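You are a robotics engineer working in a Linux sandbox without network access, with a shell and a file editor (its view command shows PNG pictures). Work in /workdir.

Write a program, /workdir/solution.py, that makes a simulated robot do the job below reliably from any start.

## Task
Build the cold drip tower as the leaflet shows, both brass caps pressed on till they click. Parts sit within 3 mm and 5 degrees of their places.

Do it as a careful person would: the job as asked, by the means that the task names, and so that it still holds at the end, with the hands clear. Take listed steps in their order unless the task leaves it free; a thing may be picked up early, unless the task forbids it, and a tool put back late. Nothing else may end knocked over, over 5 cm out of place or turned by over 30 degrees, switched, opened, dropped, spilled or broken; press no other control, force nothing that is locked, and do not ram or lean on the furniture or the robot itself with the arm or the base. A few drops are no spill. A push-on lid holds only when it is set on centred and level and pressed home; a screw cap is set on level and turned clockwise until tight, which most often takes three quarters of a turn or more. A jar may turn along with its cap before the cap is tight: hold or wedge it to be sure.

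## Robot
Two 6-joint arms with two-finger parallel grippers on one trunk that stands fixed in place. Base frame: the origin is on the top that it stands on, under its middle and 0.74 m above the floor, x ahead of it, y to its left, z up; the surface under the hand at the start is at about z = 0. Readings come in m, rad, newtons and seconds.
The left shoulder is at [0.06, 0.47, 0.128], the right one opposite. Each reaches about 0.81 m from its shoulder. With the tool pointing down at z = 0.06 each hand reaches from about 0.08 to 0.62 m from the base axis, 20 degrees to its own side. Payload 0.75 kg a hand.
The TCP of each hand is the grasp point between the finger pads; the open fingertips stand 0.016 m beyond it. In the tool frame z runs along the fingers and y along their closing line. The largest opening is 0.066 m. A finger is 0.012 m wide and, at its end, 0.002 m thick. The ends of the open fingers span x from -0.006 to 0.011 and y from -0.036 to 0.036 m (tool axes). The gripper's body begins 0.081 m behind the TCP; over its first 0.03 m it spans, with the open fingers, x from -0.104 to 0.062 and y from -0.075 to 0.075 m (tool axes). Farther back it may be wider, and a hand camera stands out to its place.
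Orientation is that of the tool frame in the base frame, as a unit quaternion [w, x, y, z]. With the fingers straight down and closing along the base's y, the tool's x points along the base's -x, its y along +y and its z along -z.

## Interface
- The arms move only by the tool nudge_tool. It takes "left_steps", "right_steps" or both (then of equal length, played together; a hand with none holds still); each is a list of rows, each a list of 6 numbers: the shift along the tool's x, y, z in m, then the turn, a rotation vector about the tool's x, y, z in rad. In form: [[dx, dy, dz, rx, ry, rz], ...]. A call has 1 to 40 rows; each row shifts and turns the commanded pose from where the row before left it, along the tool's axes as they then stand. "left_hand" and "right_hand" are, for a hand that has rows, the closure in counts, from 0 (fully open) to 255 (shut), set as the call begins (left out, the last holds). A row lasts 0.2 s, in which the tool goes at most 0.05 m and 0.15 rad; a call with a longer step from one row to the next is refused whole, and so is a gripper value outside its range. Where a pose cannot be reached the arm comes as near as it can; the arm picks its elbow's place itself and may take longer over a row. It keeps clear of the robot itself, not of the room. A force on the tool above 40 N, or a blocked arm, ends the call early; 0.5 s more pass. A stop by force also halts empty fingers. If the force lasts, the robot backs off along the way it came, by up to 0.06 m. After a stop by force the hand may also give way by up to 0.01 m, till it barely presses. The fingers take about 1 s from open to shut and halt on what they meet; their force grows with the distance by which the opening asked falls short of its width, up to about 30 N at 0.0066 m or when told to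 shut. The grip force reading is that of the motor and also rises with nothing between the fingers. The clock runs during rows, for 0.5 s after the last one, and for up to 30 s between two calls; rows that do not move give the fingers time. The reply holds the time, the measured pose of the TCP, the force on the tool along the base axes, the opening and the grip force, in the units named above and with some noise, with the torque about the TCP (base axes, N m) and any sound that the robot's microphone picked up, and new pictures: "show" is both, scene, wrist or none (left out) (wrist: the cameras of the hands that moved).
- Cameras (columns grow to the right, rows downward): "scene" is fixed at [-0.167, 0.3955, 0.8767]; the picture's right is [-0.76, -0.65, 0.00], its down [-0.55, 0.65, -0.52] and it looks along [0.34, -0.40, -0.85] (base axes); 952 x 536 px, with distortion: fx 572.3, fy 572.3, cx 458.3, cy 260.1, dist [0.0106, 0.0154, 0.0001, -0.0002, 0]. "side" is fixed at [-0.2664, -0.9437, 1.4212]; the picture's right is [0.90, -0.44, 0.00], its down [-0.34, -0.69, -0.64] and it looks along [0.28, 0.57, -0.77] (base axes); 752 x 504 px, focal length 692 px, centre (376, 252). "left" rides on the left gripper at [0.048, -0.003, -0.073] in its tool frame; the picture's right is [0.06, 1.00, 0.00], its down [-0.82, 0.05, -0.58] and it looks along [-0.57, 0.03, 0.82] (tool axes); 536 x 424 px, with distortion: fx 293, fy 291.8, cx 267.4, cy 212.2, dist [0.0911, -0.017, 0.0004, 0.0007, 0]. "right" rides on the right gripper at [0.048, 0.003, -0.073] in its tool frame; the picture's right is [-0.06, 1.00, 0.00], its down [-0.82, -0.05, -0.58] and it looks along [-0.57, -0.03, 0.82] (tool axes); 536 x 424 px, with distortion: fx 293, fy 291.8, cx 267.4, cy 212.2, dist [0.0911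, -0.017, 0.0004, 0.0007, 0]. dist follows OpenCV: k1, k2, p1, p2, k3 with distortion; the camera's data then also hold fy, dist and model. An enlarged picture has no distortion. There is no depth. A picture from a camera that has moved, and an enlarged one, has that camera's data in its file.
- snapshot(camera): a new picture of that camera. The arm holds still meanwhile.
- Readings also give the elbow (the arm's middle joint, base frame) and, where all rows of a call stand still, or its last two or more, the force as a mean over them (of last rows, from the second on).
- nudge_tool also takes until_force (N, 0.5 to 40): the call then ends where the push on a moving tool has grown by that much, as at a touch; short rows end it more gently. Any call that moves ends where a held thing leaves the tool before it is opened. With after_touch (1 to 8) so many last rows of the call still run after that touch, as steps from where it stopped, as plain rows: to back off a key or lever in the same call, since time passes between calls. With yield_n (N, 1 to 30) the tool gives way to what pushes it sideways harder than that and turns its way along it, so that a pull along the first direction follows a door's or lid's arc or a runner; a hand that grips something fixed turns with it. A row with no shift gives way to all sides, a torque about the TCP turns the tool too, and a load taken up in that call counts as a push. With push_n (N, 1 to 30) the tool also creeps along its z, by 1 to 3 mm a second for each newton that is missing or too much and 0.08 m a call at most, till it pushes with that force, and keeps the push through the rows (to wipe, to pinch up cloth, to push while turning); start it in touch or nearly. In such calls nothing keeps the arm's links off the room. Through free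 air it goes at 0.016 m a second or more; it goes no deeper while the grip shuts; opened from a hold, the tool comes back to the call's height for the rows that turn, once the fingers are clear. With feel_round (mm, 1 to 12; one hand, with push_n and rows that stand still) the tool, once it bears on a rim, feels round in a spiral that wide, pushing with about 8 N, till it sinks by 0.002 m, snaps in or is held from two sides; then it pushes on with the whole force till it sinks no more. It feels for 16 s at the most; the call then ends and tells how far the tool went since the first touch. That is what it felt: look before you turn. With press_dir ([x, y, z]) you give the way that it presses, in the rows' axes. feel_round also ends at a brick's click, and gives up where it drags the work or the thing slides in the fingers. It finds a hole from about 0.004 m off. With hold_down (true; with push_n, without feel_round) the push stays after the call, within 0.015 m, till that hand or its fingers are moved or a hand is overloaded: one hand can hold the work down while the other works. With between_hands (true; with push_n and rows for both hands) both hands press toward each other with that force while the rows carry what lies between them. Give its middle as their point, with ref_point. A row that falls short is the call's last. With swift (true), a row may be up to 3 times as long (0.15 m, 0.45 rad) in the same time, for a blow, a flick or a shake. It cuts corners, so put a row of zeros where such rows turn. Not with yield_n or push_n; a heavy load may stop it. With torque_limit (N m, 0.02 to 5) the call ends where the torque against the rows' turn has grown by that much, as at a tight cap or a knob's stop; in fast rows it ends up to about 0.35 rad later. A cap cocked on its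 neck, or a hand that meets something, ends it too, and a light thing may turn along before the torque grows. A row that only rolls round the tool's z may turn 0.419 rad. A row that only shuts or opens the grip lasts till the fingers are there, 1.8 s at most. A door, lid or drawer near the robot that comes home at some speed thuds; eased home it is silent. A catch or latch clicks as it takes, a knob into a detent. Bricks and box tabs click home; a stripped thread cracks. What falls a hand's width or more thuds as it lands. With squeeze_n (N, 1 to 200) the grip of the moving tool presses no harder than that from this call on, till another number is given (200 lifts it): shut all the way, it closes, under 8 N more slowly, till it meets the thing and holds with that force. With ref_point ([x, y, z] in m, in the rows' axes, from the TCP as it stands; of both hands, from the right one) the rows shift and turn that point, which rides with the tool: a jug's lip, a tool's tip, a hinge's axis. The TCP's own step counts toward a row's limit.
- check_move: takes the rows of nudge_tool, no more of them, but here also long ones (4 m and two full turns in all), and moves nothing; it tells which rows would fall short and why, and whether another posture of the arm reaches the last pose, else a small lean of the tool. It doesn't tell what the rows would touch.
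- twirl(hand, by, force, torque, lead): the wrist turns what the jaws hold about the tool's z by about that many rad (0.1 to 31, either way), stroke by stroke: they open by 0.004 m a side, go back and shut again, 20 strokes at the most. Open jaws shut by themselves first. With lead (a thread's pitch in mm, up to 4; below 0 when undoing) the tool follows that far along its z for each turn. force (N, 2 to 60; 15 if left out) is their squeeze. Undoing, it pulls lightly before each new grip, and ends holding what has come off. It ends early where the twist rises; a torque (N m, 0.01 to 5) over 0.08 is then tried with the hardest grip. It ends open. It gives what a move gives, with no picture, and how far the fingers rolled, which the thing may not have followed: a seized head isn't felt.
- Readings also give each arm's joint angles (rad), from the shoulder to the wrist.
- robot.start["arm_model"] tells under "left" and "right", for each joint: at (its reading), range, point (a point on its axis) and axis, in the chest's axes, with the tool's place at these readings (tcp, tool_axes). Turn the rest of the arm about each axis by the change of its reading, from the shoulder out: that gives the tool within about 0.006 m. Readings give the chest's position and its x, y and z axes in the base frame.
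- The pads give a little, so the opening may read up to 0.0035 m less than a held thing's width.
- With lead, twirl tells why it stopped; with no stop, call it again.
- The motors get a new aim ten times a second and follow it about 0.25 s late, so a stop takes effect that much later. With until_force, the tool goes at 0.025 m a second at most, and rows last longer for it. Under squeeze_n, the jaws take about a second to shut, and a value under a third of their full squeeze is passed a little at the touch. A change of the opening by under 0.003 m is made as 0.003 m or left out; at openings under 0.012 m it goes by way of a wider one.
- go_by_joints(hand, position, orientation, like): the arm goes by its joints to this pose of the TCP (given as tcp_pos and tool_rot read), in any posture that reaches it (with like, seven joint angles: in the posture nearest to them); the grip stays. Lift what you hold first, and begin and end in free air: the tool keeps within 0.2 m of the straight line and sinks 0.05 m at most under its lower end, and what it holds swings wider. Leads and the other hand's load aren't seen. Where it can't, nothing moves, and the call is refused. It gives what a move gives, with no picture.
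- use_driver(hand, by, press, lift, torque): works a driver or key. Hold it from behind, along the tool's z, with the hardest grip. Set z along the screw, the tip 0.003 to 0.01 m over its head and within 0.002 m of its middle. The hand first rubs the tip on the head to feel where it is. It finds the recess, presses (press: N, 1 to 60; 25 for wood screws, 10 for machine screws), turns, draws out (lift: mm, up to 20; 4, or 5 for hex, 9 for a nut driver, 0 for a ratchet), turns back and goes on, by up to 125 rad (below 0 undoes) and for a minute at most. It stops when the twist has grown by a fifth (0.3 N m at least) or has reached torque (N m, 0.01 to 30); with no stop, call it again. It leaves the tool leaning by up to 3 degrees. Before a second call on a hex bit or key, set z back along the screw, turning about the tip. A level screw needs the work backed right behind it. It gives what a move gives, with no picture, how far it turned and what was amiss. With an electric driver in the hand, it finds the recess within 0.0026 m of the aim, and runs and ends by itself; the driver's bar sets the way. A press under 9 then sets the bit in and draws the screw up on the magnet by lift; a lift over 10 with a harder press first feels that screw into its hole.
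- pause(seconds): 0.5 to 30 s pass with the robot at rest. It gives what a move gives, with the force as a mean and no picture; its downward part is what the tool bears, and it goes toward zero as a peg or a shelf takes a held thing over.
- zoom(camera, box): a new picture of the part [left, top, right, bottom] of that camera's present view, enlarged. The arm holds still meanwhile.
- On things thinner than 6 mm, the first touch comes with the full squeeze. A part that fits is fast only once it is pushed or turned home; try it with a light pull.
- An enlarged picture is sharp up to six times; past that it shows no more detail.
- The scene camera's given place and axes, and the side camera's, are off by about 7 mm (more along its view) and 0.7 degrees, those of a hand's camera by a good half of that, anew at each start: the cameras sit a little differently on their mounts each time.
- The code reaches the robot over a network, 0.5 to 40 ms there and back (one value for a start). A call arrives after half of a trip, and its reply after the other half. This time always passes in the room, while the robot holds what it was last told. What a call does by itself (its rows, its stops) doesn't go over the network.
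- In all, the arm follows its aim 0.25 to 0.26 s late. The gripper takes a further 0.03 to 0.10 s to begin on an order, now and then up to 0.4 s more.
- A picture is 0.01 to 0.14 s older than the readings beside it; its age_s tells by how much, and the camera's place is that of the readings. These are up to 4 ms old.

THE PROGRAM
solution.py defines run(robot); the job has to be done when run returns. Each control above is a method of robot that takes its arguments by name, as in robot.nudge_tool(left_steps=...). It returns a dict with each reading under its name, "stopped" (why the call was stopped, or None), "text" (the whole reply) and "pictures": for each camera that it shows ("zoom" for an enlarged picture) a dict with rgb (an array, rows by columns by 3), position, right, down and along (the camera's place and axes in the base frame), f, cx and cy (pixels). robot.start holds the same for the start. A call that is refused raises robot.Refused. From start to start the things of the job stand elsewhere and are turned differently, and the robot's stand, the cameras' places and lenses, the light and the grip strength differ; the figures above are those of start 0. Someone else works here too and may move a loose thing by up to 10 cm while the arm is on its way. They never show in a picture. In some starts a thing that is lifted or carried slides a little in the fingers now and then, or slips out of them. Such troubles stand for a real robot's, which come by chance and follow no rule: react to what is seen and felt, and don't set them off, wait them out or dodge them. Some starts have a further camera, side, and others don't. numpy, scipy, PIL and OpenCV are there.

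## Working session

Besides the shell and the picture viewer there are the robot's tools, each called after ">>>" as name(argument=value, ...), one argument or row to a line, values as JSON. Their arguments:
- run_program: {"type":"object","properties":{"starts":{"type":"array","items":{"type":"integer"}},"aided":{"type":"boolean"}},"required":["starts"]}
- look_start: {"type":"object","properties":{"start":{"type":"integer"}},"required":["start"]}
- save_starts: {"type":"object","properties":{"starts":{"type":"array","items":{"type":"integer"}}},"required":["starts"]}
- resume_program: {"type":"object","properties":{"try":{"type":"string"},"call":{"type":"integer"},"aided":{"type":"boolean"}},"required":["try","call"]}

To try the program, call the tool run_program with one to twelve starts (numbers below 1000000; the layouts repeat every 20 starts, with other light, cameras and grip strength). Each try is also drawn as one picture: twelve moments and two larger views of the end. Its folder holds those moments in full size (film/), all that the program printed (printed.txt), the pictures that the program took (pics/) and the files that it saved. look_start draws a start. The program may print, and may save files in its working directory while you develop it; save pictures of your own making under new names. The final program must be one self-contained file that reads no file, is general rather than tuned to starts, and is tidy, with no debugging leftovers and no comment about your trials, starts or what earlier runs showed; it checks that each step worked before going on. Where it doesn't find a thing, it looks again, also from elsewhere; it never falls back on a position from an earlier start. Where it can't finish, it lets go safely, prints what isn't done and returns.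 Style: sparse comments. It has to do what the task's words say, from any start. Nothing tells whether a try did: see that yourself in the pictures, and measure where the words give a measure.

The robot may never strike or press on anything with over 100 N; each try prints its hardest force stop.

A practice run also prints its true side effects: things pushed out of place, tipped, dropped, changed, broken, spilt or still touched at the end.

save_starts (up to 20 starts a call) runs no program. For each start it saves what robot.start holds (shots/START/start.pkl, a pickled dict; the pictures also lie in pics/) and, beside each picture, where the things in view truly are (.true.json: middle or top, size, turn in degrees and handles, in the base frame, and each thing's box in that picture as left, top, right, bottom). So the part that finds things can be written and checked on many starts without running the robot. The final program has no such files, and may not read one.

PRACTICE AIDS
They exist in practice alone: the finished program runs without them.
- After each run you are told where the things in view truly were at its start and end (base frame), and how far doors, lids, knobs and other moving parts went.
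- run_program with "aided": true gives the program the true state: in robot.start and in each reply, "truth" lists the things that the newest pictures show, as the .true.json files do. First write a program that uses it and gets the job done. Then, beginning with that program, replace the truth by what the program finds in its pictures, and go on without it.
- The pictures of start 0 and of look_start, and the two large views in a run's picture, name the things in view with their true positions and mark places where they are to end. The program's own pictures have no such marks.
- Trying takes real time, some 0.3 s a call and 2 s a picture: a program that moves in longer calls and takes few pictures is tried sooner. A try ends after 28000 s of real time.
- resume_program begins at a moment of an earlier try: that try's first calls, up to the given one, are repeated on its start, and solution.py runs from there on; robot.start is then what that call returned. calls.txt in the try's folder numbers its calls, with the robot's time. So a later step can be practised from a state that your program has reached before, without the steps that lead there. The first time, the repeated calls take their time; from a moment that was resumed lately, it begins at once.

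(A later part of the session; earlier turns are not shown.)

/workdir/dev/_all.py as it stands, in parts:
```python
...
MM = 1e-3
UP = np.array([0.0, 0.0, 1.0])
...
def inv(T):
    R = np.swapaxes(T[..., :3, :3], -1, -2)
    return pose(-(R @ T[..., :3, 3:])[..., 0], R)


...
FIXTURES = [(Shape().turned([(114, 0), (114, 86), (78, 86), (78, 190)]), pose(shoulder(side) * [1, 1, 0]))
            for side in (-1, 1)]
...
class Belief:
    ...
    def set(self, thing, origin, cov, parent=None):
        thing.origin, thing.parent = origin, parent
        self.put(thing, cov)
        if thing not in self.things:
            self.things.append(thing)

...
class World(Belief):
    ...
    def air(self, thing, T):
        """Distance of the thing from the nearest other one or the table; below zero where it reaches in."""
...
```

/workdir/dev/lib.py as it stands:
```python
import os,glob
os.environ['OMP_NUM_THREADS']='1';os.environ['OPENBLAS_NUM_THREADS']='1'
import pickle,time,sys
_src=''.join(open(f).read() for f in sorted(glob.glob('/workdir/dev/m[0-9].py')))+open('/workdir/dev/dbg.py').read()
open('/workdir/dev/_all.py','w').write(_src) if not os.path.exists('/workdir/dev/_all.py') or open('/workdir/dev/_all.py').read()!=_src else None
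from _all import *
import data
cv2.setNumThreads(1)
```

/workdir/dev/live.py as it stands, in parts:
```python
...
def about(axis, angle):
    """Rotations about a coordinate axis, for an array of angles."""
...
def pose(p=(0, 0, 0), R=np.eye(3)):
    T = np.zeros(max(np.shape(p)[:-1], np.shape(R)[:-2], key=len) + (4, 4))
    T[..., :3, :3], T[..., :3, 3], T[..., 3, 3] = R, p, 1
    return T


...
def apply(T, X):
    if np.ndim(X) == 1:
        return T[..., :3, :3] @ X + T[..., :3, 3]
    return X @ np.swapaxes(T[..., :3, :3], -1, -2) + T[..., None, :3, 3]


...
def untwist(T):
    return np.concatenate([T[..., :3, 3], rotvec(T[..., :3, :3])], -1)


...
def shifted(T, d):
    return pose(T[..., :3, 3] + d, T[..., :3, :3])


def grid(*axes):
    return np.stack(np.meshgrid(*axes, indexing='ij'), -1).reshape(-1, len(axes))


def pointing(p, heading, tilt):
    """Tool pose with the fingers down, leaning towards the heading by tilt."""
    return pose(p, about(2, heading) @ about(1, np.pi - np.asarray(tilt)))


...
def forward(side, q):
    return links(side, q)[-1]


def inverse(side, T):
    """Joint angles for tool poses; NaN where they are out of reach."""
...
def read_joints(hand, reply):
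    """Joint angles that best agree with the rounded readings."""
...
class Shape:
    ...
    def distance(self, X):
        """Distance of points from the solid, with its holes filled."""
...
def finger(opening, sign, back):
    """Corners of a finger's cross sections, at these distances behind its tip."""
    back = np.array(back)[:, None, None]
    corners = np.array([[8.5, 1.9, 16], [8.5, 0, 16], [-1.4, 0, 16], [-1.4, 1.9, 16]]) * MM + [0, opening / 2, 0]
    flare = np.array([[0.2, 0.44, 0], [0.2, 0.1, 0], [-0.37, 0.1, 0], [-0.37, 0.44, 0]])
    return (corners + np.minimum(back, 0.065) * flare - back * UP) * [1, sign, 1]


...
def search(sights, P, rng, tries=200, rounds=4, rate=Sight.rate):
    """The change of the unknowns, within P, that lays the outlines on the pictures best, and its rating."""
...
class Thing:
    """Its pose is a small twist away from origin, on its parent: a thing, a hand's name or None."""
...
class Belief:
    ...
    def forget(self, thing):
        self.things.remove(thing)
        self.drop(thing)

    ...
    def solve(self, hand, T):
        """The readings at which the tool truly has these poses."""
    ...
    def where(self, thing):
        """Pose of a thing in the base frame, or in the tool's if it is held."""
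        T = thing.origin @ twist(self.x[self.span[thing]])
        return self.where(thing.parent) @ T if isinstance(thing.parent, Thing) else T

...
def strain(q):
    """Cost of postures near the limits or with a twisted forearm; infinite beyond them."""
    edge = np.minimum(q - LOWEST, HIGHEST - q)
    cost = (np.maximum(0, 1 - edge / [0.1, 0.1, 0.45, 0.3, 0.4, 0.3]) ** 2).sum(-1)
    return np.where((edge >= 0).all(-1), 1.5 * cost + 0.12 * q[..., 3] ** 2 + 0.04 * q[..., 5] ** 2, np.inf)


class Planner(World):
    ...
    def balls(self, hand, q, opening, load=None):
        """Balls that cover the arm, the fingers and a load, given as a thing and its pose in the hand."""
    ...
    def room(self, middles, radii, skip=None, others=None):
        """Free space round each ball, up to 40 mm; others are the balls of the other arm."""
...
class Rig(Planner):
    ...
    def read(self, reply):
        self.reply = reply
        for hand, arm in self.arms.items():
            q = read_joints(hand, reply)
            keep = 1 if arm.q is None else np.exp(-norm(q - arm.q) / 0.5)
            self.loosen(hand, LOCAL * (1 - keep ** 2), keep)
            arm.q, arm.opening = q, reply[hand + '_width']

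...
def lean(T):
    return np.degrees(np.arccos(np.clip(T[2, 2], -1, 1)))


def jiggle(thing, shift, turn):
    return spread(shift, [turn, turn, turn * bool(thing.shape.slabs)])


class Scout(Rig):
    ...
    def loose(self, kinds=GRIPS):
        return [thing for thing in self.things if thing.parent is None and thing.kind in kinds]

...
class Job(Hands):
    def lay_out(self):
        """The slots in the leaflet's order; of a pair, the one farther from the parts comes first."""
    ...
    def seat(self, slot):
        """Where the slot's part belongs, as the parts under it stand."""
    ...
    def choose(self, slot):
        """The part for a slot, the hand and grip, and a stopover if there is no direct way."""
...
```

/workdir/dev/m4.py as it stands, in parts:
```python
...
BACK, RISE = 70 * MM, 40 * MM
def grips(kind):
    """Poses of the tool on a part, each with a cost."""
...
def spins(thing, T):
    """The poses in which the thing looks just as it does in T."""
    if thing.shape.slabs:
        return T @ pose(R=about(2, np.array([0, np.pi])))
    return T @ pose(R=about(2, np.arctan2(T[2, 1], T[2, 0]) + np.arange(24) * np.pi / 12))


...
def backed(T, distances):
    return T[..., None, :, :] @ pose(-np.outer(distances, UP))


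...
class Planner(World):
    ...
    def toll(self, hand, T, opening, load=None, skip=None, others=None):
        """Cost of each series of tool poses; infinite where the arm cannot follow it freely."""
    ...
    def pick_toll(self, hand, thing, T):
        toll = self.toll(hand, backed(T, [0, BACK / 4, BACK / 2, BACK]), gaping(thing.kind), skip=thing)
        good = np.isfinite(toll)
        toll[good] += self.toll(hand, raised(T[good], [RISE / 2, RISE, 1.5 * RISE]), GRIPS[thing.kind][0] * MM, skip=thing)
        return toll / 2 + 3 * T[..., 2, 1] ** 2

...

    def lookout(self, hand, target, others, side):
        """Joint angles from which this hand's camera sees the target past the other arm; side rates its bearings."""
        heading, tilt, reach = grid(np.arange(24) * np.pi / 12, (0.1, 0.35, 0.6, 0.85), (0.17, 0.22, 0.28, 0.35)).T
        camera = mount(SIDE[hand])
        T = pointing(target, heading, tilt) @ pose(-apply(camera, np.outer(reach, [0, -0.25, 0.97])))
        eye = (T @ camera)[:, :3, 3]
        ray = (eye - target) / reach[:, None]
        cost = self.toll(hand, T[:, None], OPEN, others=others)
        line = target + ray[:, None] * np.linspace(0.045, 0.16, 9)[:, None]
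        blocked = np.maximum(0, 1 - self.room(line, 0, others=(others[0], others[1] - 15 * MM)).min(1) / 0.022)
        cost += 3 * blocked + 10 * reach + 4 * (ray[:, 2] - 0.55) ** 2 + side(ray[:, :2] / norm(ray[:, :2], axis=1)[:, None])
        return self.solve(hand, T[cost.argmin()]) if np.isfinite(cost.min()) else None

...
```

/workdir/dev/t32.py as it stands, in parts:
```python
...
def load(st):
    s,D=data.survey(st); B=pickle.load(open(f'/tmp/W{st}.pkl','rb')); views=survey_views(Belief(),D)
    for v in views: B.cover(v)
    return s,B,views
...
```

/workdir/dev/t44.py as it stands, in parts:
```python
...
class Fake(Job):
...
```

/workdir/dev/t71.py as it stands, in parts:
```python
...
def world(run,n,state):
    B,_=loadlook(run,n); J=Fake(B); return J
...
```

```bash
cd /workdir; python3 - <<'E'
import glob,re
n=0
for f in sorted(glob.glob('runs/02[0-5]*/log.txt')+glob.glob('runs/01[5-9]*/log.txt')):
    L=open(f).read().split('\n')
    if any('DROP' in l for l in L): continue
    if not any('FILL 0' in l for l in L): continue
    n+=1; out=[]; last=''
    for l in L:
        if l.startswith(' take'): 
            cur=re.sub(r' tilt.*','',l.strip()[5:])
            if out and out[-1].endswith('->'): out[-1]+=cur
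            last=cur
        if 'TROUBLE' in l and (not out or not out[-1].endswith('->')): out.append(f'{last} !{l.strip()[8:70]} ->')
    if out: print(f[5:-8],' | '.join(out[:3]))
print(n)
E
```

```text
019_start65 right glass at [171.4 -143.7 0.4] lean 0 !the glass is not where it was ->right glass at [128.9 -98.1 0.4] lean 0
019_start66 left deck at [429.4 173.9 9.6] lean 0 !the deck is not where it was ->left deck at [422.4 128.5 9.8] lean 0
021_start61 right needle at [353.2 -416.2 0.7] lean 0 !the move was cut short: stopped in row 6 (right hand): the hel ->right needle at [354.9 -430.6 14.9] lean 98
021_start63 right white lid at [249.9 171.1 9.7] lean 0 !the hand does not get to the white lid ->left white lid at [249.9 171.1 9.8] lean 0
021_start64 left carafe at [363.5 197.4 10.4] lean 1 !the move was cut short: stopped in row 6 (left hand): the held ->left carafe at [429.8 -41.3 28.3] lean 91 | left carafe at [124.6 170.6 27.8] lean 90 !the carafe is not where it was ->right carafe at [125.0 170.2 27.4] lean 89 | right carafe at [125.0 170.2 27.4] lean 89 !the hand does not get to the carafe ->left carafe at [125.7 171.5 28.4] lean 92
021_start67 right deck at [434.9 -309.1 9.9] lean 0 !the hand does not get to the deck ->right deck at [438.6 -308.9 9.7] lean 4 | right deck at [438.6 -308.9 9.7] lean 4 !the deck has shifted ->right deck at [426.1 -308.0 9.9] lean 4 | right deck at [426.1 -308.0 9.9] lean 4 !the deck has shifted ->right deck at [426.0 -285.0 9.7] lean 0
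021_start69 right deck at [432.4 -297.7 9.8] lean 0 !the deck has shifted ->right deck at [424.5 -268.2 8.7] lean 0
021_start78 right deck at [476.7 -321.8 8.9] lean 8 !there is no way to set down the deck ->right deck at [477.1 -321.8 9.1] lean 8 | left glass at [132.8 22.3 0.8] lean 0 !the left arm finds no free way ->left glass at [133.5 21.3 0.3] lean 0
024_start79 left dark post at [369.4 272.5 9.8] lean 0 !the move was cut short: stopped in row 8 (left hand): the held ->left dark post at [369.8 332.1 9.9] lean 0 | right blue lid at [334.5 -202.9 9.5] lean 1 !the blue lid is not where it was ->right blue lid at [243.7 -234.2 10.0] lean 0
024_start80 left carafe at [328.2 106.6 8.6] lean 17 !the carafe is not where it was ->right carafe at [356.4 24.4 0.7] lean 0
024_start81 right glass at [268.7 -223.0 10.7] lean 1 !the move was cut short: stopped in row 6 (right hand): the hel ->right glass at [264.9 -219.4 10.3] lean 0
024_start82 left carafe at [361.1 123.7 10.9] lean 0 !the carafe is not where it was ->left carafe at [298.6 130.4 10.7] lean 0 | left chamber at [252.1 346.7 23.4] lean 90 !the move was cut short: stopped in row 6 (left hand): the held ->left chamber at [219.3 377.7 -0.1] lean 0
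024_start83 left plunger at [289.8 246.3 10.9] lean 0 !the move was cut short: stopped in row 6 (left hand): the held ->left plunger at [291.8 246.8 10.3] lean 0
024_start85 right cap at [290.9 -191.5 10.3] lean 0 !the cap is not where it was ->right cap at [236.1 -208.2 10.0] lean 0
025_start100 left black lid at [125.7 296.7 -0.3] lean 0 !the black lid is not where it was ->
025_start91 left plunger at [293.7 226.8 10.9] lean 0 !the move was cut short: stopped in row 7 (left hand): the held ->left plunger at [301.9 228.9 10.2] lean 0 | left cap at [393.0 117.1 9.6] lean 90 !the move was cut short: stopped in row 6 (left hand): the held ->
025_start95 left chamber at [291.3 323.2 10.1] lean 0 !the chamber is not where it was ->left chamber at [261.5 328.2 10.0] lean 0
025_start97 right cap at [327.7 -409.7 9.7] lean 90 !the move was cut short: stopped in row 1 (right hand): the for ->right cap at [327.7 -410.0 9.9] lean 89
025_start99 left carafe at [364.6 172.1 10.8] lean 0 !the move was cut short: stopped in row 7 (left hand): the held ->left carafe at [363.9 174.5 10.4] lean 0 | right deck at [439.4 -302.6 10.0] lean 0 !the move was cut short: stopped in row 7 (right hand): the hel ->right deck at [440.2 -303.3 10.0] lean 0 | right blue lid at [333.9 -203.0 9.5] lean 1 !the blue lid is not where it was ->right blue lid at [272.2 -227.1 9.6] lean 0
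46
```

```bash
cd /workdir/dev; ls /tmp/W*.pkl | wc -l; cat > t74.py <<'E'
# feasibility after the mover
from t44 import *
def moved(J,t,rng):
    T0=J.where(t)
    for _ in range(200):
        a=rng.uniform(0,6.283); r=rng.uniform(0.03,0.1)
        T=shifted(T0,[r*np.cos(a),r*np.sin(a),0]); sk=apply(T,t.shape.skin); z=sk[:,2].min()
        if J.air(t,shifted(T,UP*4*MM))<2.5*MM: continue
        if z>5*MM and J.room(apply(T,t.shape.middle)[None]*[1,1,0]+UP*11*MM,0,t)[0]>1.5*MM: continue
        if min(s.distance(apply(inv(F),sk)).min() for s,F in FIXTURES)<-3*MM: continue
        if J.air(t,shifted(T,UP*14*MM))<8*MM: continue
        return T
def setup(rng,st=None):
    st=st or rng.integers(20,40); J=Fake(pickle.load(open(f'/tmp/W{st}.pkl','rb'))); J.slots=J.lay_out()
    k=rng.choice([k for k,s in enumerate(J.slots) if 'post' not in s.kind])
    for s in J.slots[:k]:
        t=J.loose([s.kind])[0]; J.set(t,inv(J.where(J.base))@J.seat(s),jiggle(t,1,1),J.base); s.thing=t
    s=J.slots[k]; ts=J.loose([s.kind]); t=ts[rng.integers(len(ts))]
    for o in ts:
        if o is not t: J.forget(o)
    return st,J,s,t
if __name__=='__main__':
  for n in range(int(sys.argv[1]),int(sys.argv[2])):
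    rng=np.random.default_rng(n); st,J,s,t=setup(rng); T=moved(J,t,rng)
    if T is None: continue
    J.set(t,T,jiggle(t,1,1)); t0=time.time()
    try:
        r=J.choose(s); r='d' if r[-1] is None else 's'
    except Trouble: r='X'
    print(n,st,t.kind,r,(T[:3,3]*1e3).round(),round(lean(T)),round(time.time()-t0),flush=True)
E
python3 -c "import lib"; (timeout 500 python3 t74.py 0 200 > /tmp/a1.txt &  timeout 500 python3 t74.py 200 400 > /tmp/a2.txt; wait); cat /tmp/a1.txt /tmp/a2.txt | wc -l;  cat /tmp/a1.txt /tmp/a2.txt | grep -v " d \["
```

```text
20
400
40 31 cap s [359.  27.  10.] 91 32
54 26 deck s [410. 139.  10.] 0 12
57 21 cap s [391.  56.  10.] 90 19
89 37 deck X [ 449. -383.   10.] 0 12
294 22 cap s [345.  15.   9.] 88 7
300 20 cap X [ 275. -194.   10.] 0 40
352 25 chamber s [211. 374.  24.] 90 15
372 31 cap s [366.  82.  10.] 91 28
```

```bash
cd /workdir/dev; python3 - <<'E'
import re
def sub(f,a,b):
    s=open(f).read(); assert s.count(a)==1,(f,a,s.count(a)); open(f,'w').write(s.replace(a,b))
sub('m4.py','''    def lookout(self, hand, target, others, side):''','''    def shoves(self, thing):
        """Ways to slide the thing with the shut fingers: cost, hand, pose of the tool, its stroke, the thing's last pose."""
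        start, reach = self.where(thing), np.arange(0, 0.12, 2 * MM)
        middle, low = apply(start, thing.shape.middle), apply(start, thing.shape.skin)[:, 2].min()
        turns = np.arange(12) * np.pi / 6
        heading, tilt, behind, height = grid(turns, (-0.5, 0, 0.45, 0.9), (0, 5 * MM, 12 * MM), (5 * MM, 14 * MM)).T
        for way, length in itertools.product(about(2, turns)[..., 0], (30 * MM, 60 * MM)):
            path = np.outer(np.linspace(0.2, 1.2, 6), way * length)
            if min(self.air(thing, shifted(start, step + UP * 3 * MM)) for step in path) < MM:
                continue
            unsupported = self.room(middle * [1, 1, 0] + path + UP * low, 0, thing).max() > 2 * MM
            edge = reach[np.argmax(thing.shape.distance(apply(inv(start), middle - np.outer(reach, way))) > 6 * MM)]
            tips = middle * [1, 1, 0] - np.outer(edge + behind, way) + np.outer(low + height, UP)
            T = pointing(tips, heading, tilt) @ pose(-finger(0, 1, [0])[0].mean(0) * [1, 0, 1])
            strokes = np.outer(behind + length, way)
            for hand in SIDE:
                cost = self.toll(hand, backed(T, [0, BACK / 4, BACK / 2, BACK]), 0) + 100 * (height + behind)
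                good = np.isfinite(cost)
                along = pose(strokes[good, None] * np.linspace(0, 1, 5)[:, None]) @ T[good, None]
                cost[good] += self.toll(hand, np.concatenate([along, backed(along[:, -1], [BACK / 2, BACK])], 1), 0, skip=thing)
                best = cost.argmin()
                if np.isfinite(cost[best]):
                    yield cost[best] + 5 * unsupported, hand, T[best], strokes[best], shifted(start, way * length)

    def lookout(self, hand, target, others, side):''')
E
cat > t75.py <<'E'
from t71 import *
def show(J,t,slot):
    t0=time.time(); O=list(J.shoves(t)); print(len(O),'options',round(time.time()-t0,1))
    for c,h,T,st,end in O:
        G,extra=grips(t.kind); picks=spins(t,end)[:,None]@G
        p=min((J.pick_toll(hand,t,picks).min(0)+extra).min() for hand in SIDE)
        print(f'{c:.1f}',h,(st*1e3).round(),'z',T[:3,2].round(2),'tip',(apply(T,np.array([.0035,0,.016]))*1e3).round(),f'pick {p:.1f}')
    print(round(time.time()-t0,1))
J=world('025_start91',88,12)
t=Thing('cap'); R=about(2,np.arctan2(-.6,-.8))@about(1,np.pi/2)
J.set(t,pose([.385,.1183,.0097],R),jiggle(t,1,1)); show(J,t,None)
J=world('025_start100',93,7)
t=Thing('black lid'); J.set(t,pose([0.042,0.331,0]),jiggle(t,1,1)); show(J,t,None)
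E
python3 t75.py
```

```text
10 options 3.4
2.5 left [-26. -15.   0.] z [ 0. -0. -1.] tip [392. 121.  14.] pick 2.1
2.9 left [-52. -30.   0.] z [ 0.  0. -1.] tip [392. 121.  14.] pick 4.8
2.7 left [-15. -26.   0.] z [ 0. -0. -1.] tip [386. 129.  14.] pick 1.9
2.7 left [-30. -52.   0.] z [ 0. -0. -1.] tip [386. 129.  14.] pick 2.6
2.6 left [ -0. -30.   0.] z [ 0.  0. -1.] tip [376. 132.  14.] pick 1.9
2.6 left [ -0. -60.   0.] z [ 0.  0. -1.] tip [376. 132.  14.] pick 1.9
2.7 left [ 15. -26.   0.] z [-0. -0. -1.] tip [367. 127.  14.] pick 1.3
2.7 left [ 30. -52.   0.] z [-0. -0. -1.] tip [367. 127.  14.] pick 1.3
2.4 left [ 26. -15.   0.] z [-0. -0. -1.] tip [361. 121.  14.] pick 1.4
2.4 left [ 52. -30.   0.] z [-0. -0. -1.] tip [361. 121.  14.] pick 1.3
4.9
4 options 1.5
2.9 left [ 0. 30.  0.] z [-0.42  0.24 -0.88] tip [ 42. 299.  14.] pick inf
2.7 left [-15.  26.   0.] z [-0.42  0.24 -0.88] tip [ 57. 305.  14.] pick inf
2.7 left [-26.  15.   0.] z [-0.42  0.24 -0.88] tip [ 68. 316.  14.] pick inf
2.8 left [-30.   0.   0.] z [-0.42  0.24 -0.88] tip [ 72. 331.  14.] pick inf
1.7
```

```bash
cd /workdir/dev; cat > t76.py <<'E'
from t71 import *
J=world('025_start100',93,7)
t=Thing('black lid'); J.set(t,pose([0.042,0.331,0]),jiggle(t,1,1))
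middle=np.array([.042,.331,0])
heading,tilt,behind=grid(np.arange(24)*np.pi/12,np.arange(-1.05,1.3,.15),np.arange(0,30,4)*MM).T
for a in np.arange(-90,31,30):
    way=about(2,np.radians(a))[:,0]
    tips=middle-np.outer(0.030+behind,way)+UP*5*MM
    T=pointing(tips,heading,tilt)@pose(-finger(0,1,[0])[0].mean(0)*[1,0,1])
    P=backed(T,[0,BACK/4,BACK/2,BACK]); q=J.solve('left',P); ok=np.isfinite(strain(q).max(-1))
    d=J.room(*J.balls('left',q[ok],0)).min(-2); k=np.argsort(-d.min(-1)+behind[ok]*0.1)[:4]
    print(a,ok.sum(),(d.min(-1)>-.6*MM).sum(),[(round(np.degrees(heading[ok][i])),round(tilt[ok][i],2),round(behind[ok][i]*1e3),round(d[i].min()*1e3,1),int(d[i].argmin())) for i in k])
# where can a black lid be taken at all
G,extra=grips('black lid')
for y in np.arange(.42,.09,-.03):
    row=''
    for x in np.arange(-.03,.2,.015):
        J.set(t,pose([x,y,0]),jiggle(t,1,1)); J2=J
        keep=J.things; J.things=[t]
        picks=spins(t,J.where(t))[:,None]@G
        row+=' '+''.join(h[0] if np.isfinite(J.pick_toll(h,t,picks).min()) else '.' for h in SIDE); J.things=keep
    print(f'{y:.2f}',row)
E
python3 t76.py
```

```text
-90 301 0 [(315, np.float64(-0.75), 0, np.float64(-10.1), 25), (315, np.float64(-0.75), 4, np.float64(-14.1), 20), (315, np.float64(-0.6), 0, np.float64(-15.7), 30), (330, np.float64(-0.75), 0, np.float64(-18.9), 30)]
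-60 202 0 [(315, np.float64(-0.75), 0, np.float64(-6.9), 30), (315, np.float64(-0.75), 4, np.float64(-10.4), 30), (315, np.float64(-0.75), 8, np.float64(-13.8), 30), (315, np.float64(-0.75), 12, np.float64(-17.3), 30)]
-30 172 0 [(150, np.float64(0.75), 0, np.float64(-13.8), 90), (150, np.float64(0.75), 4, np.float64(-14.1), 90), (330, np.float64(-0.6), 0, np.float64(-15.5), 94), (150, np.float64(0.6), 0, np.float64(-16.5), 95)]
0 168 0 [(330, np.float64(-0.75), 0, np.float64(-6.5), 99), (150, np.float64(0.75), 0, np.float64(-6.8), 90), (330, np.float64(-0.6), 0, np.float64(-7.2), 99), (330, np.float64(-0.6), 4, np.float64(-7.5), 99)]
30 214 8 [(150, np.float64(0.75), 16, np.float64(1.6), 0), (330, np.float64(-0.75), 20, np.float64(1.6), 100), (150, np.float64(0.75), 12, np.float64(0.6), 60), (330, np.float64(-0.75), 16, np.float64(0.9), 23)]
0.42  .. .. .. .. .. .. .. .. .. .. .. .. .. .. l. l.
0.39  .. .. .. .. .. .. .. .. .. .. .. .. l. l. l. l.
0.36  .. .. .. .. .. .. .. .. .. .. l. l. l. l. l. l.
0.33  .. .. .. .. .. .. .. l. l. l. l. l. l. l. l. l.
0.30  .. .. l. l. l. l. l. l. l. l. l. l. l. l. l. l.
0.27  l. l. l. l. l. l. l. l. l. l. l. l. lr lr lr l.
0.24  l. l. l. l. l. l. l. l. l. lr lr lr lr lr lr lr
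0.21  l. l. l. l. l. l. l. lr lr lr lr lr lr lr lr lr
0.18  l. l. l. l. l. lr lr lr lr lr lr lr lr lr lr lr
0.15  l. l. l. l. lr lr lr lr lr lr lr lr lr lr lr lr
0.12  l. l. l. l. lr lr lr lr lr lr lr lr lr lr lr lr
```

```bash
cd /workdir; cat > solution.py <<'E'
import sys
def run(robot):
    src=''.join(open(f'/workdir/dev/m{k}.py').read() for k in range(1,6)); g={}; exec(src,g); globals().update({k:v for k,v in g.items() if k!='run'})
    out=open('out.txt','w')
    hand='left'; side=-1; q0=read_joints(hand,robot.start); W=Planner()
    def ask(T):
        q=inverse(side,T); q1=inverse(side,shifted(T,UP*0.1)@pose([0,0,-0.03]))
        if not (np.isfinite(q).all() and np.isfinite(q1).all()): return 'noik'
        P=forward(side,np.r_[np.linspace(q0,q1,13),np.linspace(q1,q,7)[1:]])
        rows=untwist(inv(P[:-1])@P[1:]).tolist()
        try: t=robot.check_move(**{hand+'_steps':rows})['text']
        except robot.Refused as e: t='REF '+str(e)
        return t
    G,extra=grips('black lid'); t=Thing('black lid')
    for x,y in ((.042,.331),(.09,.34),(.14,.37),(.19,.44)):
        picks=(spins(t,pose([x,y,0]))[:,None]@G).reshape(-1,4,4)
        q=inverse(side,backed(picks,[0,BACK])); ok=np.isfinite(strain(q).max(-1)); picks=picks[ok]; q=q[ok,0]
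        M,R=W.balls(hand,q,OPEN); d=FIXTURES[0][0].distance(apply(inv(FIXTURES[0][1]),M))-R
        good=np.flatnonzero((M[...,2]-R).min(-1)>0); good=good[np.argsort(-d[good].min(-1))]
        for i in good[(d[good].min(-1)<0.01)][::2][:14]:
            s=ask(picks[i]); print(x,y,picks[i][:3,2].round(2),picks[i][:3,0].round(2),'fingers',round(d[i,:90].min()*1e3),'body',round(d[i,90:].min()*1e3),'q0',q[i,0].round(2),'OK' if 'every' in s else s[27:150],file=out)
E
```

```text
(no output)
```

>>> run_program(
  starts=[100],
)

```text
start 100: the program ran to its end; ended at 1 s after 54 calls; force stops 0; side effects: none; picture: runs/027_start100/film.png
truly, at the start (base frame, m): drip tower base middle [0.186, -0.062, 0.017], turned -9.0 degrees; long dark post middle [0.318, 0.33, 0.064], turned -90.0 degrees; short pale post middle [0.318, -0.31, 0.057], turned -90.0 degrees; wooden deck middle [0.386, 0.265, 0.015], turned -90.0 degrees; long dark post middle [0.318, 0.27, 0.064], turned -90.0 degrees; short pale post middle [0.318, -0.37, 0.057], turned -90.0 degrees; wooden deck middle [0.384, -0.233, 0.015], turned 88.0 degrees; glass carafe middle [0.327, 0.099, 0.037], turned 5.0 degrees; white carafe lid middle [0.176, 0.228, 0.017], turned 79.0 degrees; amber coffee chamber middle [0.212, 0.351, 0.037], turned 123.0 degrees; filter plunger middle [0.244, 0.196, 0.037], turned -97.0 degrees; black chamber lid middle [0.124, 0.298, 0.007], turned -166.0 degrees; blue water glass middle [0.218, -0.22, 0.04], turned -90.0 degrees; drip needle middle [0.291, -0.225, 0.051], turned -32.0 degrees; blue lid middle [0.241, -0.34, 0.017], turned -90.0 degrees; brass cap middle [0.399, 0.105, 0.011], turned 115.0 degrees
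truly, at the end (base frame, m): drip tower base middle [0.186, -0.062, 0.017], turned -9.0 degrees; long dark post middle [0.318, 0.33, 0.064], turned -90.0 degrees; short pale post middle [0.318, -0.31, 0.057], turned -90.0 degrees; wooden deck middle [0.386, 0.265, 0.015], turned -90.0 degrees; long dark post middle [0.318, 0.27, 0.064], turned -90.0 degrees; short pale post middle [0.318, -0.37, 0.057], turned -90.0 degrees; wooden deck middle [0.384, -0.233, 0.015], turned 88.0 degrees; glass carafe middle [0.327, 0.099, 0.037], turned 5.0 degrees; white carafe lid middle [0.176, 0.228, 0.017], turned 79.0 degrees; amber coffee chamber middle [0.212, 0.351, 0.037], turned 123.0 degrees; filter plunger middle [0.244, 0.196, 0.037], turned -97.0 degrees; black chamber lid middle [0.124, 0.298, 0.007], turned -166.0 degrees; blue water glass middle [0.218, -0.22, 0.04], turned -90.0 degrees; drip needle middle [0.291, -0.225, 0.051], turned -32.0 degrees; blue lid middle [0.241, -0.34, 0.017], turned -90.0 degrees; brass cap middle [0.399, 0.105, 0.011], turned 115.0 degrees
```

```bash
cd /workdir; cat runs/027_start100/out.txt | sed 's/the arm would meet the robot.s body/BODY/' | cut -c1-170
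```

```text
0.042 0.331 [-0.46  0.46 -0.76] [ 0.54 -0.54 -0.64] fingers -9 body 17 q0 1.26 OK
0.042 0.331 [-0.56  0.32 -0.76] [ 0.66 -0.38 -0.64] fingers -23 body 1 q0 1.13  row 18 (row 18: BODY; short by 0.013 m and 0.0 rad; no clear posture reaches the last pose
0.042 0.331 [-0.42  0.24 -0.88] [ 0.76 -0.44 -0.48] fingers -25 body 1 q0 1.23  row 17, 18 (row 17: BODY; short by 0.016 m and 0.0 rad; no clear posture reaches the last 
0.042 0.331 [-0.62  0.17 -0.76] [ 0.74 -0.2  -0.64] fingers -28 body -14 q0 1.01  row 16, 17, 18 (row 16: BODY; short by 0.007 m and 0.0 rad; no clear posture reaches the
0.042 0.331 [-0.46  0.12 -0.88] [ 0.85 -0.23 -0.48] fingers -31 body -8 q0 1.14  row 16, 17, 18 (row 16: BODY; short by 0.014 m and 0.0 rad; no clear posture reaches the 
0.042 0.331 [-0.25  0.   -0.97] [-0.97  0.    0.25] fingers -37 body -22 q0 1.31  row 15, 16, 17, 18 (row 15: BODY; short by 0.006 m and 0.0 rad; no clear posture reaches
0.042 0.331 [-0.48  0.   -0.88] [-0.88  0.    0.48] fingers -38 body -18 q0 1.02  row 16, 17, 18 (row 16: BODY; short by 0.021 m and 0.0 rad; no clear posture reaches the
0.042 0.331 [-0.21 -0.12 -0.97] [-0.84 -0.48  0.25] fingers -38 body -35 q0 1.31  row 15, 16, 17, 18 (row 15: BODY; short by 0.008 m and 0.0 rad; no clear posture reaches
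0.042 0.331 [-0.46 -0.12 -0.88] [ 0.85  0.23 -0.48] fingers -43 body -31 q0 0.98  row 15, 16, 17, 18 (row 15: BODY; short by 0.008 m and 0.0 rad; no clear posture reaches
0.042 0.331 [-0.62 -0.17 -0.76] [ 0.74  0.2  -0.64] fingers -46 body -31 q0 0.76  row 15, 16, 17, 18 (row 15: BODY; short by 0.015 m and 0.0 rad; no clear posture reaches
0.042 0.331 [-0.68 -0.39 -0.62] [ 0.54  0.31 -0.78] fingers -47 body -39 q0 0.44  row 15, 16, 17, 18 (row 15: BODY; short by 0.021 m and 0.0 rad; no clear posture reaches
0.042 0.331 [-0.46 -0.12 -0.88] [-0.85 -0.23  0.48] fingers -47 body -31 q0 0.94  row 15, 16, 17, 18 (row 15: BODY; short by 0.014 m and 0.0 rad; no clear posture reaches
0.09 0.34 [-0.24  0.42 -0.88] [-0.44  0.76  0.48] fingers 6 body 21 q0 1.21 OK
0.09 0.34 [-0.34  0.34 -0.88] [-0.62  0.62  0.48] fingers -3 body 20 q0 1.1 OK
0.09 0.34 [-0.42  0.24 -0.88] [-0.76  0.44  0.48] fingers -12 body 11 q0 0.99  row 18 (row 18: BODY; short by 0.019 m and 0.0 rad; no clear posture reaches the last pose 
0.09 0.34 [-0.42  0.24 -0.88] [ 0.76 -0.44 -0.48] fingers -20 body 9 q0 1.0  row 17, 18 (row 17: BODY; short by 0.012 m and 0.0 rad; no clear posture reaches the last p
0.09 0.34 [-0.62  0.17 -0.76] [ 0.74 -0.2  -0.64] fingers -24 body 3 q0 0.81  row 17, 18 (row 17: BODY; short by 0.021 m and 0.0 rad; no clear posture reaches the last p
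0.09 0.34 [-0.46  0.12 -0.88] [-0.85  0.23  0.48] fingers -27 body 1 q0 0.88  row 16, 17, 18 (row 16: BODY; short by 0.006 m and 0.0 rad; no clear posture reaches the la
0.09 0.34 [-0.78  0.   -0.62] [ 0.62 -0.   -0.78] fingers -29 body -11 q0 0.59  row 16, 17, 18 (row 16: BODY; short by 0.02 m and 0.0 rad; no clear posture reaches the la
0.09 0.34 [-0.64  0.   -0.76] [ 0.76 -0.   -0.64] fingers -33 body -11 q0 0.68  row 16, 17, 18 (row 16: BODY; short by 0.018 m and 0.0 rad; no clear posture reaches the l
0.09 0.34 [-0.24  0.06 -0.97] [ 0.94 -0.25 -0.25] fingers -35 body -9 q0 1.08  row 16, 17, 18 (row 16: BODY; short by 0.011 m and 0.0 rad; no clear posture reaches the la
0.09 0.34 [-0.48  0.   -0.88] [ 0.88 -0.   -0.48] fingers -36 body -8 q0 0.8  row 16, 17, 18 (row 16: BODY; short by 0.015 m and 0.0 rad; no clear posture reaches the la
0.09 0.34 [-0.62 -0.17 -0.76] [ 0.74  0.2  -0.64] fingers -38 body -22 q0 0.55  row 15, 16, 17, 18 (row 15: BODY; short by 0.01 m and 0.0 rad; no clear posture reaches th
0.09 0.34 [-0.46 -0.12 -0.88] [-0.85 -0.23  0.48] fingers -38 body -18 q0 0.67  row 15, 16, 17, 18 (row 15: BODY; short by 0.007 m and 0.0 rad; no clear posture reaches t
0.09 0.34 [-0.25  0.   -0.97] [ 0.97 -0.   -0.25] fingers -38 body -20 q0 1.03  row 16, 17, 18 (row 16: BODY; short by 0.013 m and 0.0 rad; no clear posture reaches the l
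0.09 0.34 [-0.76 -0.2  -0.62] [ 0.6   0.16 -0.78] fingers -39 body -26 q0 0.44  row 15, 16, 17, 18 (row 15: BODY; short by 0.015 m and 0.0 rad; no clear posture reaches t
0.14 0.37 [-0.34  0.34 -0.88] [-0.62  0.62  0.48] fingers 7 body 18 q0 0.85 OK
0.14 0.37 [-0.24  0.42 -0.88] [-0.44  0.76  0.48] fingers 6 body 18 q0 0.96 OK
0.14 0.37 [-0.42  0.24 -0.88] [-0.76  0.44  0.48] fingers -2 body 17 q0 0.73 OK
0.14 0.37 [-0.21  0.12 -0.97] [-0.84  0.48  0.25] fingers -4 body 8 q0 0.78  row 18 (row 18: BODY; short by 0.013 m and 0.0 rad; no clear posture reaches the last pose 
0.14 0.37 [-0.46  0.12 -0.88] [-0.85  0.23  0.48] fingers -10 body 16 q0 0.61  row 16, 17, 18 (row 16: BODY; short by 0.006 m and 0.0 rad; no clear posture reaches the la
0.14 0.37 [-0.46  0.12 -0.88] [ 0.85 -0.23 -0.48] fingers -14 body 1 q0 0.62  row 17, 18 (row 17: BODY; short by 0.022 m and 0.0 rad; no clear posture reaches the last p
0.14 0.37 [ 0. -0. -1.] [-0.71  0.71 -0.  ] fingers -9 body -16 q0 0.89  row 18 (row 18: BODY; short by 0.018 m and 0.0 rad; no clear posture reaches the last pose 
0.14 0.37 [-0.24  0.06 -0.97] [-0.94  0.25  0.25] fingers -18 body 8 q0 0.71  row 16, 17, 18 (row 16: BODY; short by 0.016 m and 0.0 rad; no clear posture reaches the la
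0.14 0.37 [ 0. -0. -1.] [-0.26  0.97 -0.  ] fingers -18 body -12 q0 0.91  row 18 (row 18: BODY; short by 0.019 m and 0.0 rad; no clear posture reaches the last pose 
0.14 0.37 [ 0.    0.25 -0.97] [0.   0.97 0.25] fingers -21 body 8 q0 1.09  row 18 (row 18: BODY; short by 0.016 m and 0.0 rad; no clear posture reaches the last pose 
0.14 0.37 [ 0.    0.25 -0.97] [-0.   -0.97 -0.25] fingers -25 body -19 q0 1.08  row 17, 18 (row 17: BODY; short by 0.013 m and 0.0 rad; no clear posture reaches the last 
0.14 0.37 [-0.48  0.   -0.88] [ 0.88 -0.   -0.48] fingers -26 body 5 q0 0.51  row 15, 16, 17, 18 (row 15: BODY; short by 0.013 m and 0.0 rad; no clear posture reaches th
0.14 0.37 [-0.06  0.24 -0.97] [ 0.25 -0.94 -0.25] fingers -14 body -30 q0 1.01 OK
0.14 0.37 [ 0.06  0.24 -0.97] [0.25 0.94 0.25] fingers -31 body 0 q0 1.17  row 16, 17, 18 (row 16: BODY; short by 0.014 m and 0.0 rad; no clear posture reaches the la
0.19 0.44 [-0.48  0.   -0.88] [-0.88  0.    0.48] fingers 8 body 21 q0 0.13 OK
0.19 0.44 [-0.25  0.   -0.97] [-0.97  0.    0.25] fingers 7 body 8 q0 0.16 OK
0.19 0.44 [-0.21  0.12 -0.97] [-0.84  0.48  0.25] fingers 4 body 9 q0 0.31 OK
0.19 0.44 [-0.34  0.34 -0.88] [-0.62  0.62  0.48] fingers -3 body 20 q0 0.47 OK
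0.19 0.44 [-0.42 -0.24 -0.88] [-0.76 -0.44  0.48] fingers -9 body 15 q0 -0.1  row 18 (row 18: BODY; short by 0.014 m and 0.0 rad; no clear posture reaches the last pose 
0.19 0.44 [-0.17  0.17 -0.97] [-0.69  0.69  0.25] fingers -10 body 9 q0 0.39  row 17, 18 (row 17: BODY; short by 0.004 m and 0.0 rad; no clear posture reaches the last p
0.19 0.44 [ 0. -0. -1.] [-0.87  0.5  -0.  ] fingers -11 body -9 q0 0.23  row 18 (row 18: BODY; short by 0.02 m and 0.0 rad; no clear posture reaches the last pose f
0.19 0.44 [-0.42 -0.24 -0.88] [ 0.76  0.44 -0.48] fingers -16 body 8 q0 -0.09  row 17, 18 (row 17: BODY; short by 0.006 m and 0.0 rad; no clear posture reaches the last p
0.19 0.44 [-0.17  0.17 -0.97] [ 0.69 -0.69 -0.25] fingers -18 body -19 q0 0.37  row 17, 18 (row 17: BODY; short by 0.018 m and 0.0 rad; no clear posture reaches the last 
0.19 0.44 [-0.21 -0.12 -0.97] [-0.84 -0.48  0.25] fingers -20 body 8 q0 0.01  row 17, 18 (row 17: BODY; short by 0.015 m and 0.0 rad; no clear posture reaches the last p
0.19 0.44 [ 0. -0. -1.] [-0.71  0.71 -0.  ] fingers -21 body -3 q0 0.24  row 16, 17, 18 (row 16: BODY; short by 0.008 m and 0.0 rad; no clear posture reaches the la
0.19 0.44 [-0.34 -0.34 -0.88] [-0.62 -0.62  0.48] fingers -23 body 3 q0 -0.21  row 17, 18 (row 17: BODY; short by 0.021 m and 0.0 rad; no clear posture reaches the last p
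0.19 0.44 [-0.17  0.62 -0.76] [ 0.2  -0.74 -0.64] fingers -24 body 3 q0 0.76  row 15, 16, 17, 18 (row 15: BODY; short by 0.011 m and 0.0 rad; no clear posture reaches th
0.19 0.44 [-0.34 -0.34 -0.88] [ 0.62  0.62 -0.48] fingers -26 body 4 q0 -0.19  row 16, 17, 18 (row 16: BODY; short by 0.004 m and 0.0 rad; no clear posture reaches the la
```

```bash
cd /workdir; grep -n -A22 "FILL 12" runs/025_start97/log.txt | cut -c1-260; grep -n "" runs/025_start97/calls.txt | sed -n 326,338p | cut -c1-260
```

```text
206:FILL 12 cap call 324 cpu 84
207- take right cap at [327.7 -409.7 9.7] lean 90 tilt 0.90
208-  look 63 c326 t482  r:cap0.57
209-  look 64 c328 t484  r:cap0.50
210-    glide gap [-0.4 2.8 -0.9] [0.0 0.0 -0.1] F [-1.3 -8.4 13.9] dq [8.8 0.1 5.4 8.5 -7.4 0.7] q [-0.3 0.1 2.4 0.7 1.0 0.7] cmd-q [14.1 3.7 5.3 14.8 -12.0 -3.2]
211-    glide gap [-0.4 2.8 -0.8] [0.0 0.0 -0.1] F [-3.5 -11.8 19.0] dq [8.7 -0.1 5.4 8.5 -7.2 0.8] q [-0.3 0.1 2.4 0.7 1.0 0.7] cmd-q [18.4 3.5 8.1 19.0 -15.5 -2.8]
212-    glide gap [-0.4 2.8 -0.8] [0.1 0.0 -0.1] F [-4.4 -15.4 21.7] dq [8.5 0.2 5.1 8.4 -6.4 0.7] q [-0.3 0.1 2.4 0.7 1.0 0.7] cmd-q [22.6 3.8 10.4 23.2 -18.3 -2.5]
213-    glide gap [-0.7 2.8 -0.8] [0.2 0.2 0.1] F [-5.9 -19.4 24.1] dq [8.2 1.8 3.7 6.5 -3.0 1.0] q [-0.3 0.1 2.4 0.7 1.0 0.7] cmd-q [26.5 5.5 11.6 25.5 -18.1 -1.9]
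214-   !! 333 nudge_tool stopped in row 1 (right hand): the force on the tool passed its limit at 42 N (the readings are from after the stop); the commanded pose is now the measured one []
215-  TROUBLE the move was cut short: stopped in row 1 (right hand): the force on the tool passed its limit at 42 N (the rea
216-    glide gap [0.9 -5.1 -0.0] [0.2 0.4 -1.1] F [-0.5 0.0 -2.5] dq [-19.8 4.5 -3.3 -0.2 5.3 2.2] q [-0.3 -0.2 2.2 0.6 1.4 1.0] cmd-q [2.6 -22.9 -17.1 -0.8 10.9 6.5]
217- take right cap at [327.7 -410.0 9.9] lean 89 tilt 1.20
218-  look 65 c338 t497  r:cap0.55
219-    glide gap [-1.8 -3.8 1.5] [-0.8 0.1 0.5] F [0.6 -0.5 2.3] dq [-4.9 -9.3 -0.1 -23.0 8.0 5.2] q [-0.1 -0.0 2.4 0.4 0.9 1.1] cmd-q [6.0 -6.4 6.5 -0.9 -5.4 2.8]
220-  look 66 c340 t500  r:cap0.53
221-  gripped width 18.7 force 31.1 inhand [13.7 -0.0 12.2] ax [-53.4 0.0 -20.7]
222-  look 67 c347 t516  inhand [13.7 0.2 12.4] ax [-53.0 -0.8 -21.9] off [-2.2 -0.2 52.5] [1.8 0.1] l:cap0.39 r:cap0.45 r:cap0.57
223-   steer [27.0]  -> [-1.2 -1.1 23.5] [-0.3 0.7] F [-0.1 -0.6 1.9]
224-   steer [18.0]  -> [1.1 0.3 17.4] [0.3 0.2] F [0.3 0.7 2.0]
225-  look 68 c351 t520  inhand [13.8 0.2 12.3] ax [-53.0 -0.6 -21.8] off [1.4 0.1 16.9] [0.2 0.1] l:cap0.50 r:cap0.50 r:cap0.62
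226-   steer [10.9]  -> [0.0 -0.2 9.1] [0.2 0.2] F [0.8 1.1 1.0]
227-   steer [1.5]  -> [0.4 0.7 1.5] [0.1 0.1] F [1.4 -1.1 0.5]
228-   !! 356 nudge_tool None ['heard: snap']
326:326 481.7 s snapshot
327:327 483.9 s nudge_tool
328:328 483.9 s snapshot
329:329 485.9 s nudge_tool
330:330 486.9 s nudge_tool
331:331 487.9 s nudge_tool
332:332 488.8 s nudge_tool
333:333 489.6 s nudge_tool
334:334 490.4 s go_by_joints
335:335 491.4 s nudge_tool
336:336 495.5 s nudge_tool
337:337 497.2 s nudge_tool
338:338 497.3 s snapshot
```

```bash
cd /workdir; grep -h "glide gap" runs/02[45]*/log.txt | python3 -c "
import sys,re,numpy as np
F=np.array([[float(x) for x in re.search(r'F \[(.*?)\]',l).group(1).split()] for l in sys.stdin]); n=np.linalg.norm(F,axis=1); print(len(n),np.percentile(n,[50,90,99]).round(1),np.sort(n)[-12:].round(1))"; grep -h -o "steer.*F \[.*\]" runs/02[45]*/log.txt | python3 -c "
import sys,re,numpy as np
F=np.array([[float(x) for x in re.search(r'F \[(.*?)\]',l).group(1).split()] for l in sys.stdin]); n=np.linalg.norm(F,axis=1); print(len(n),np.percentile(n,[50,90,99]).round(1),np.sort(n)[-12:].round(1))"; grep -B3 -A3 "glide gap.*F \[[^]]*[0-9][0-9]\.[0-9][^]]*\] dq" runs/02[45]*/log.txt | cut -c1-200 | grep -v start97 | head -40
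```

```text
615 [2.7 4.6 8.7] [ 7.8  7.9  8.2  8.5  8.6  8.8  9.3 10.3 16.3 22.6 27.  31.5]
2159 [ 5.3  8.2 12.1] [12.9 13.  13.  13.1 13.1 13.3 13.4 13.4 13.6 14.  14.1 14.4]
```

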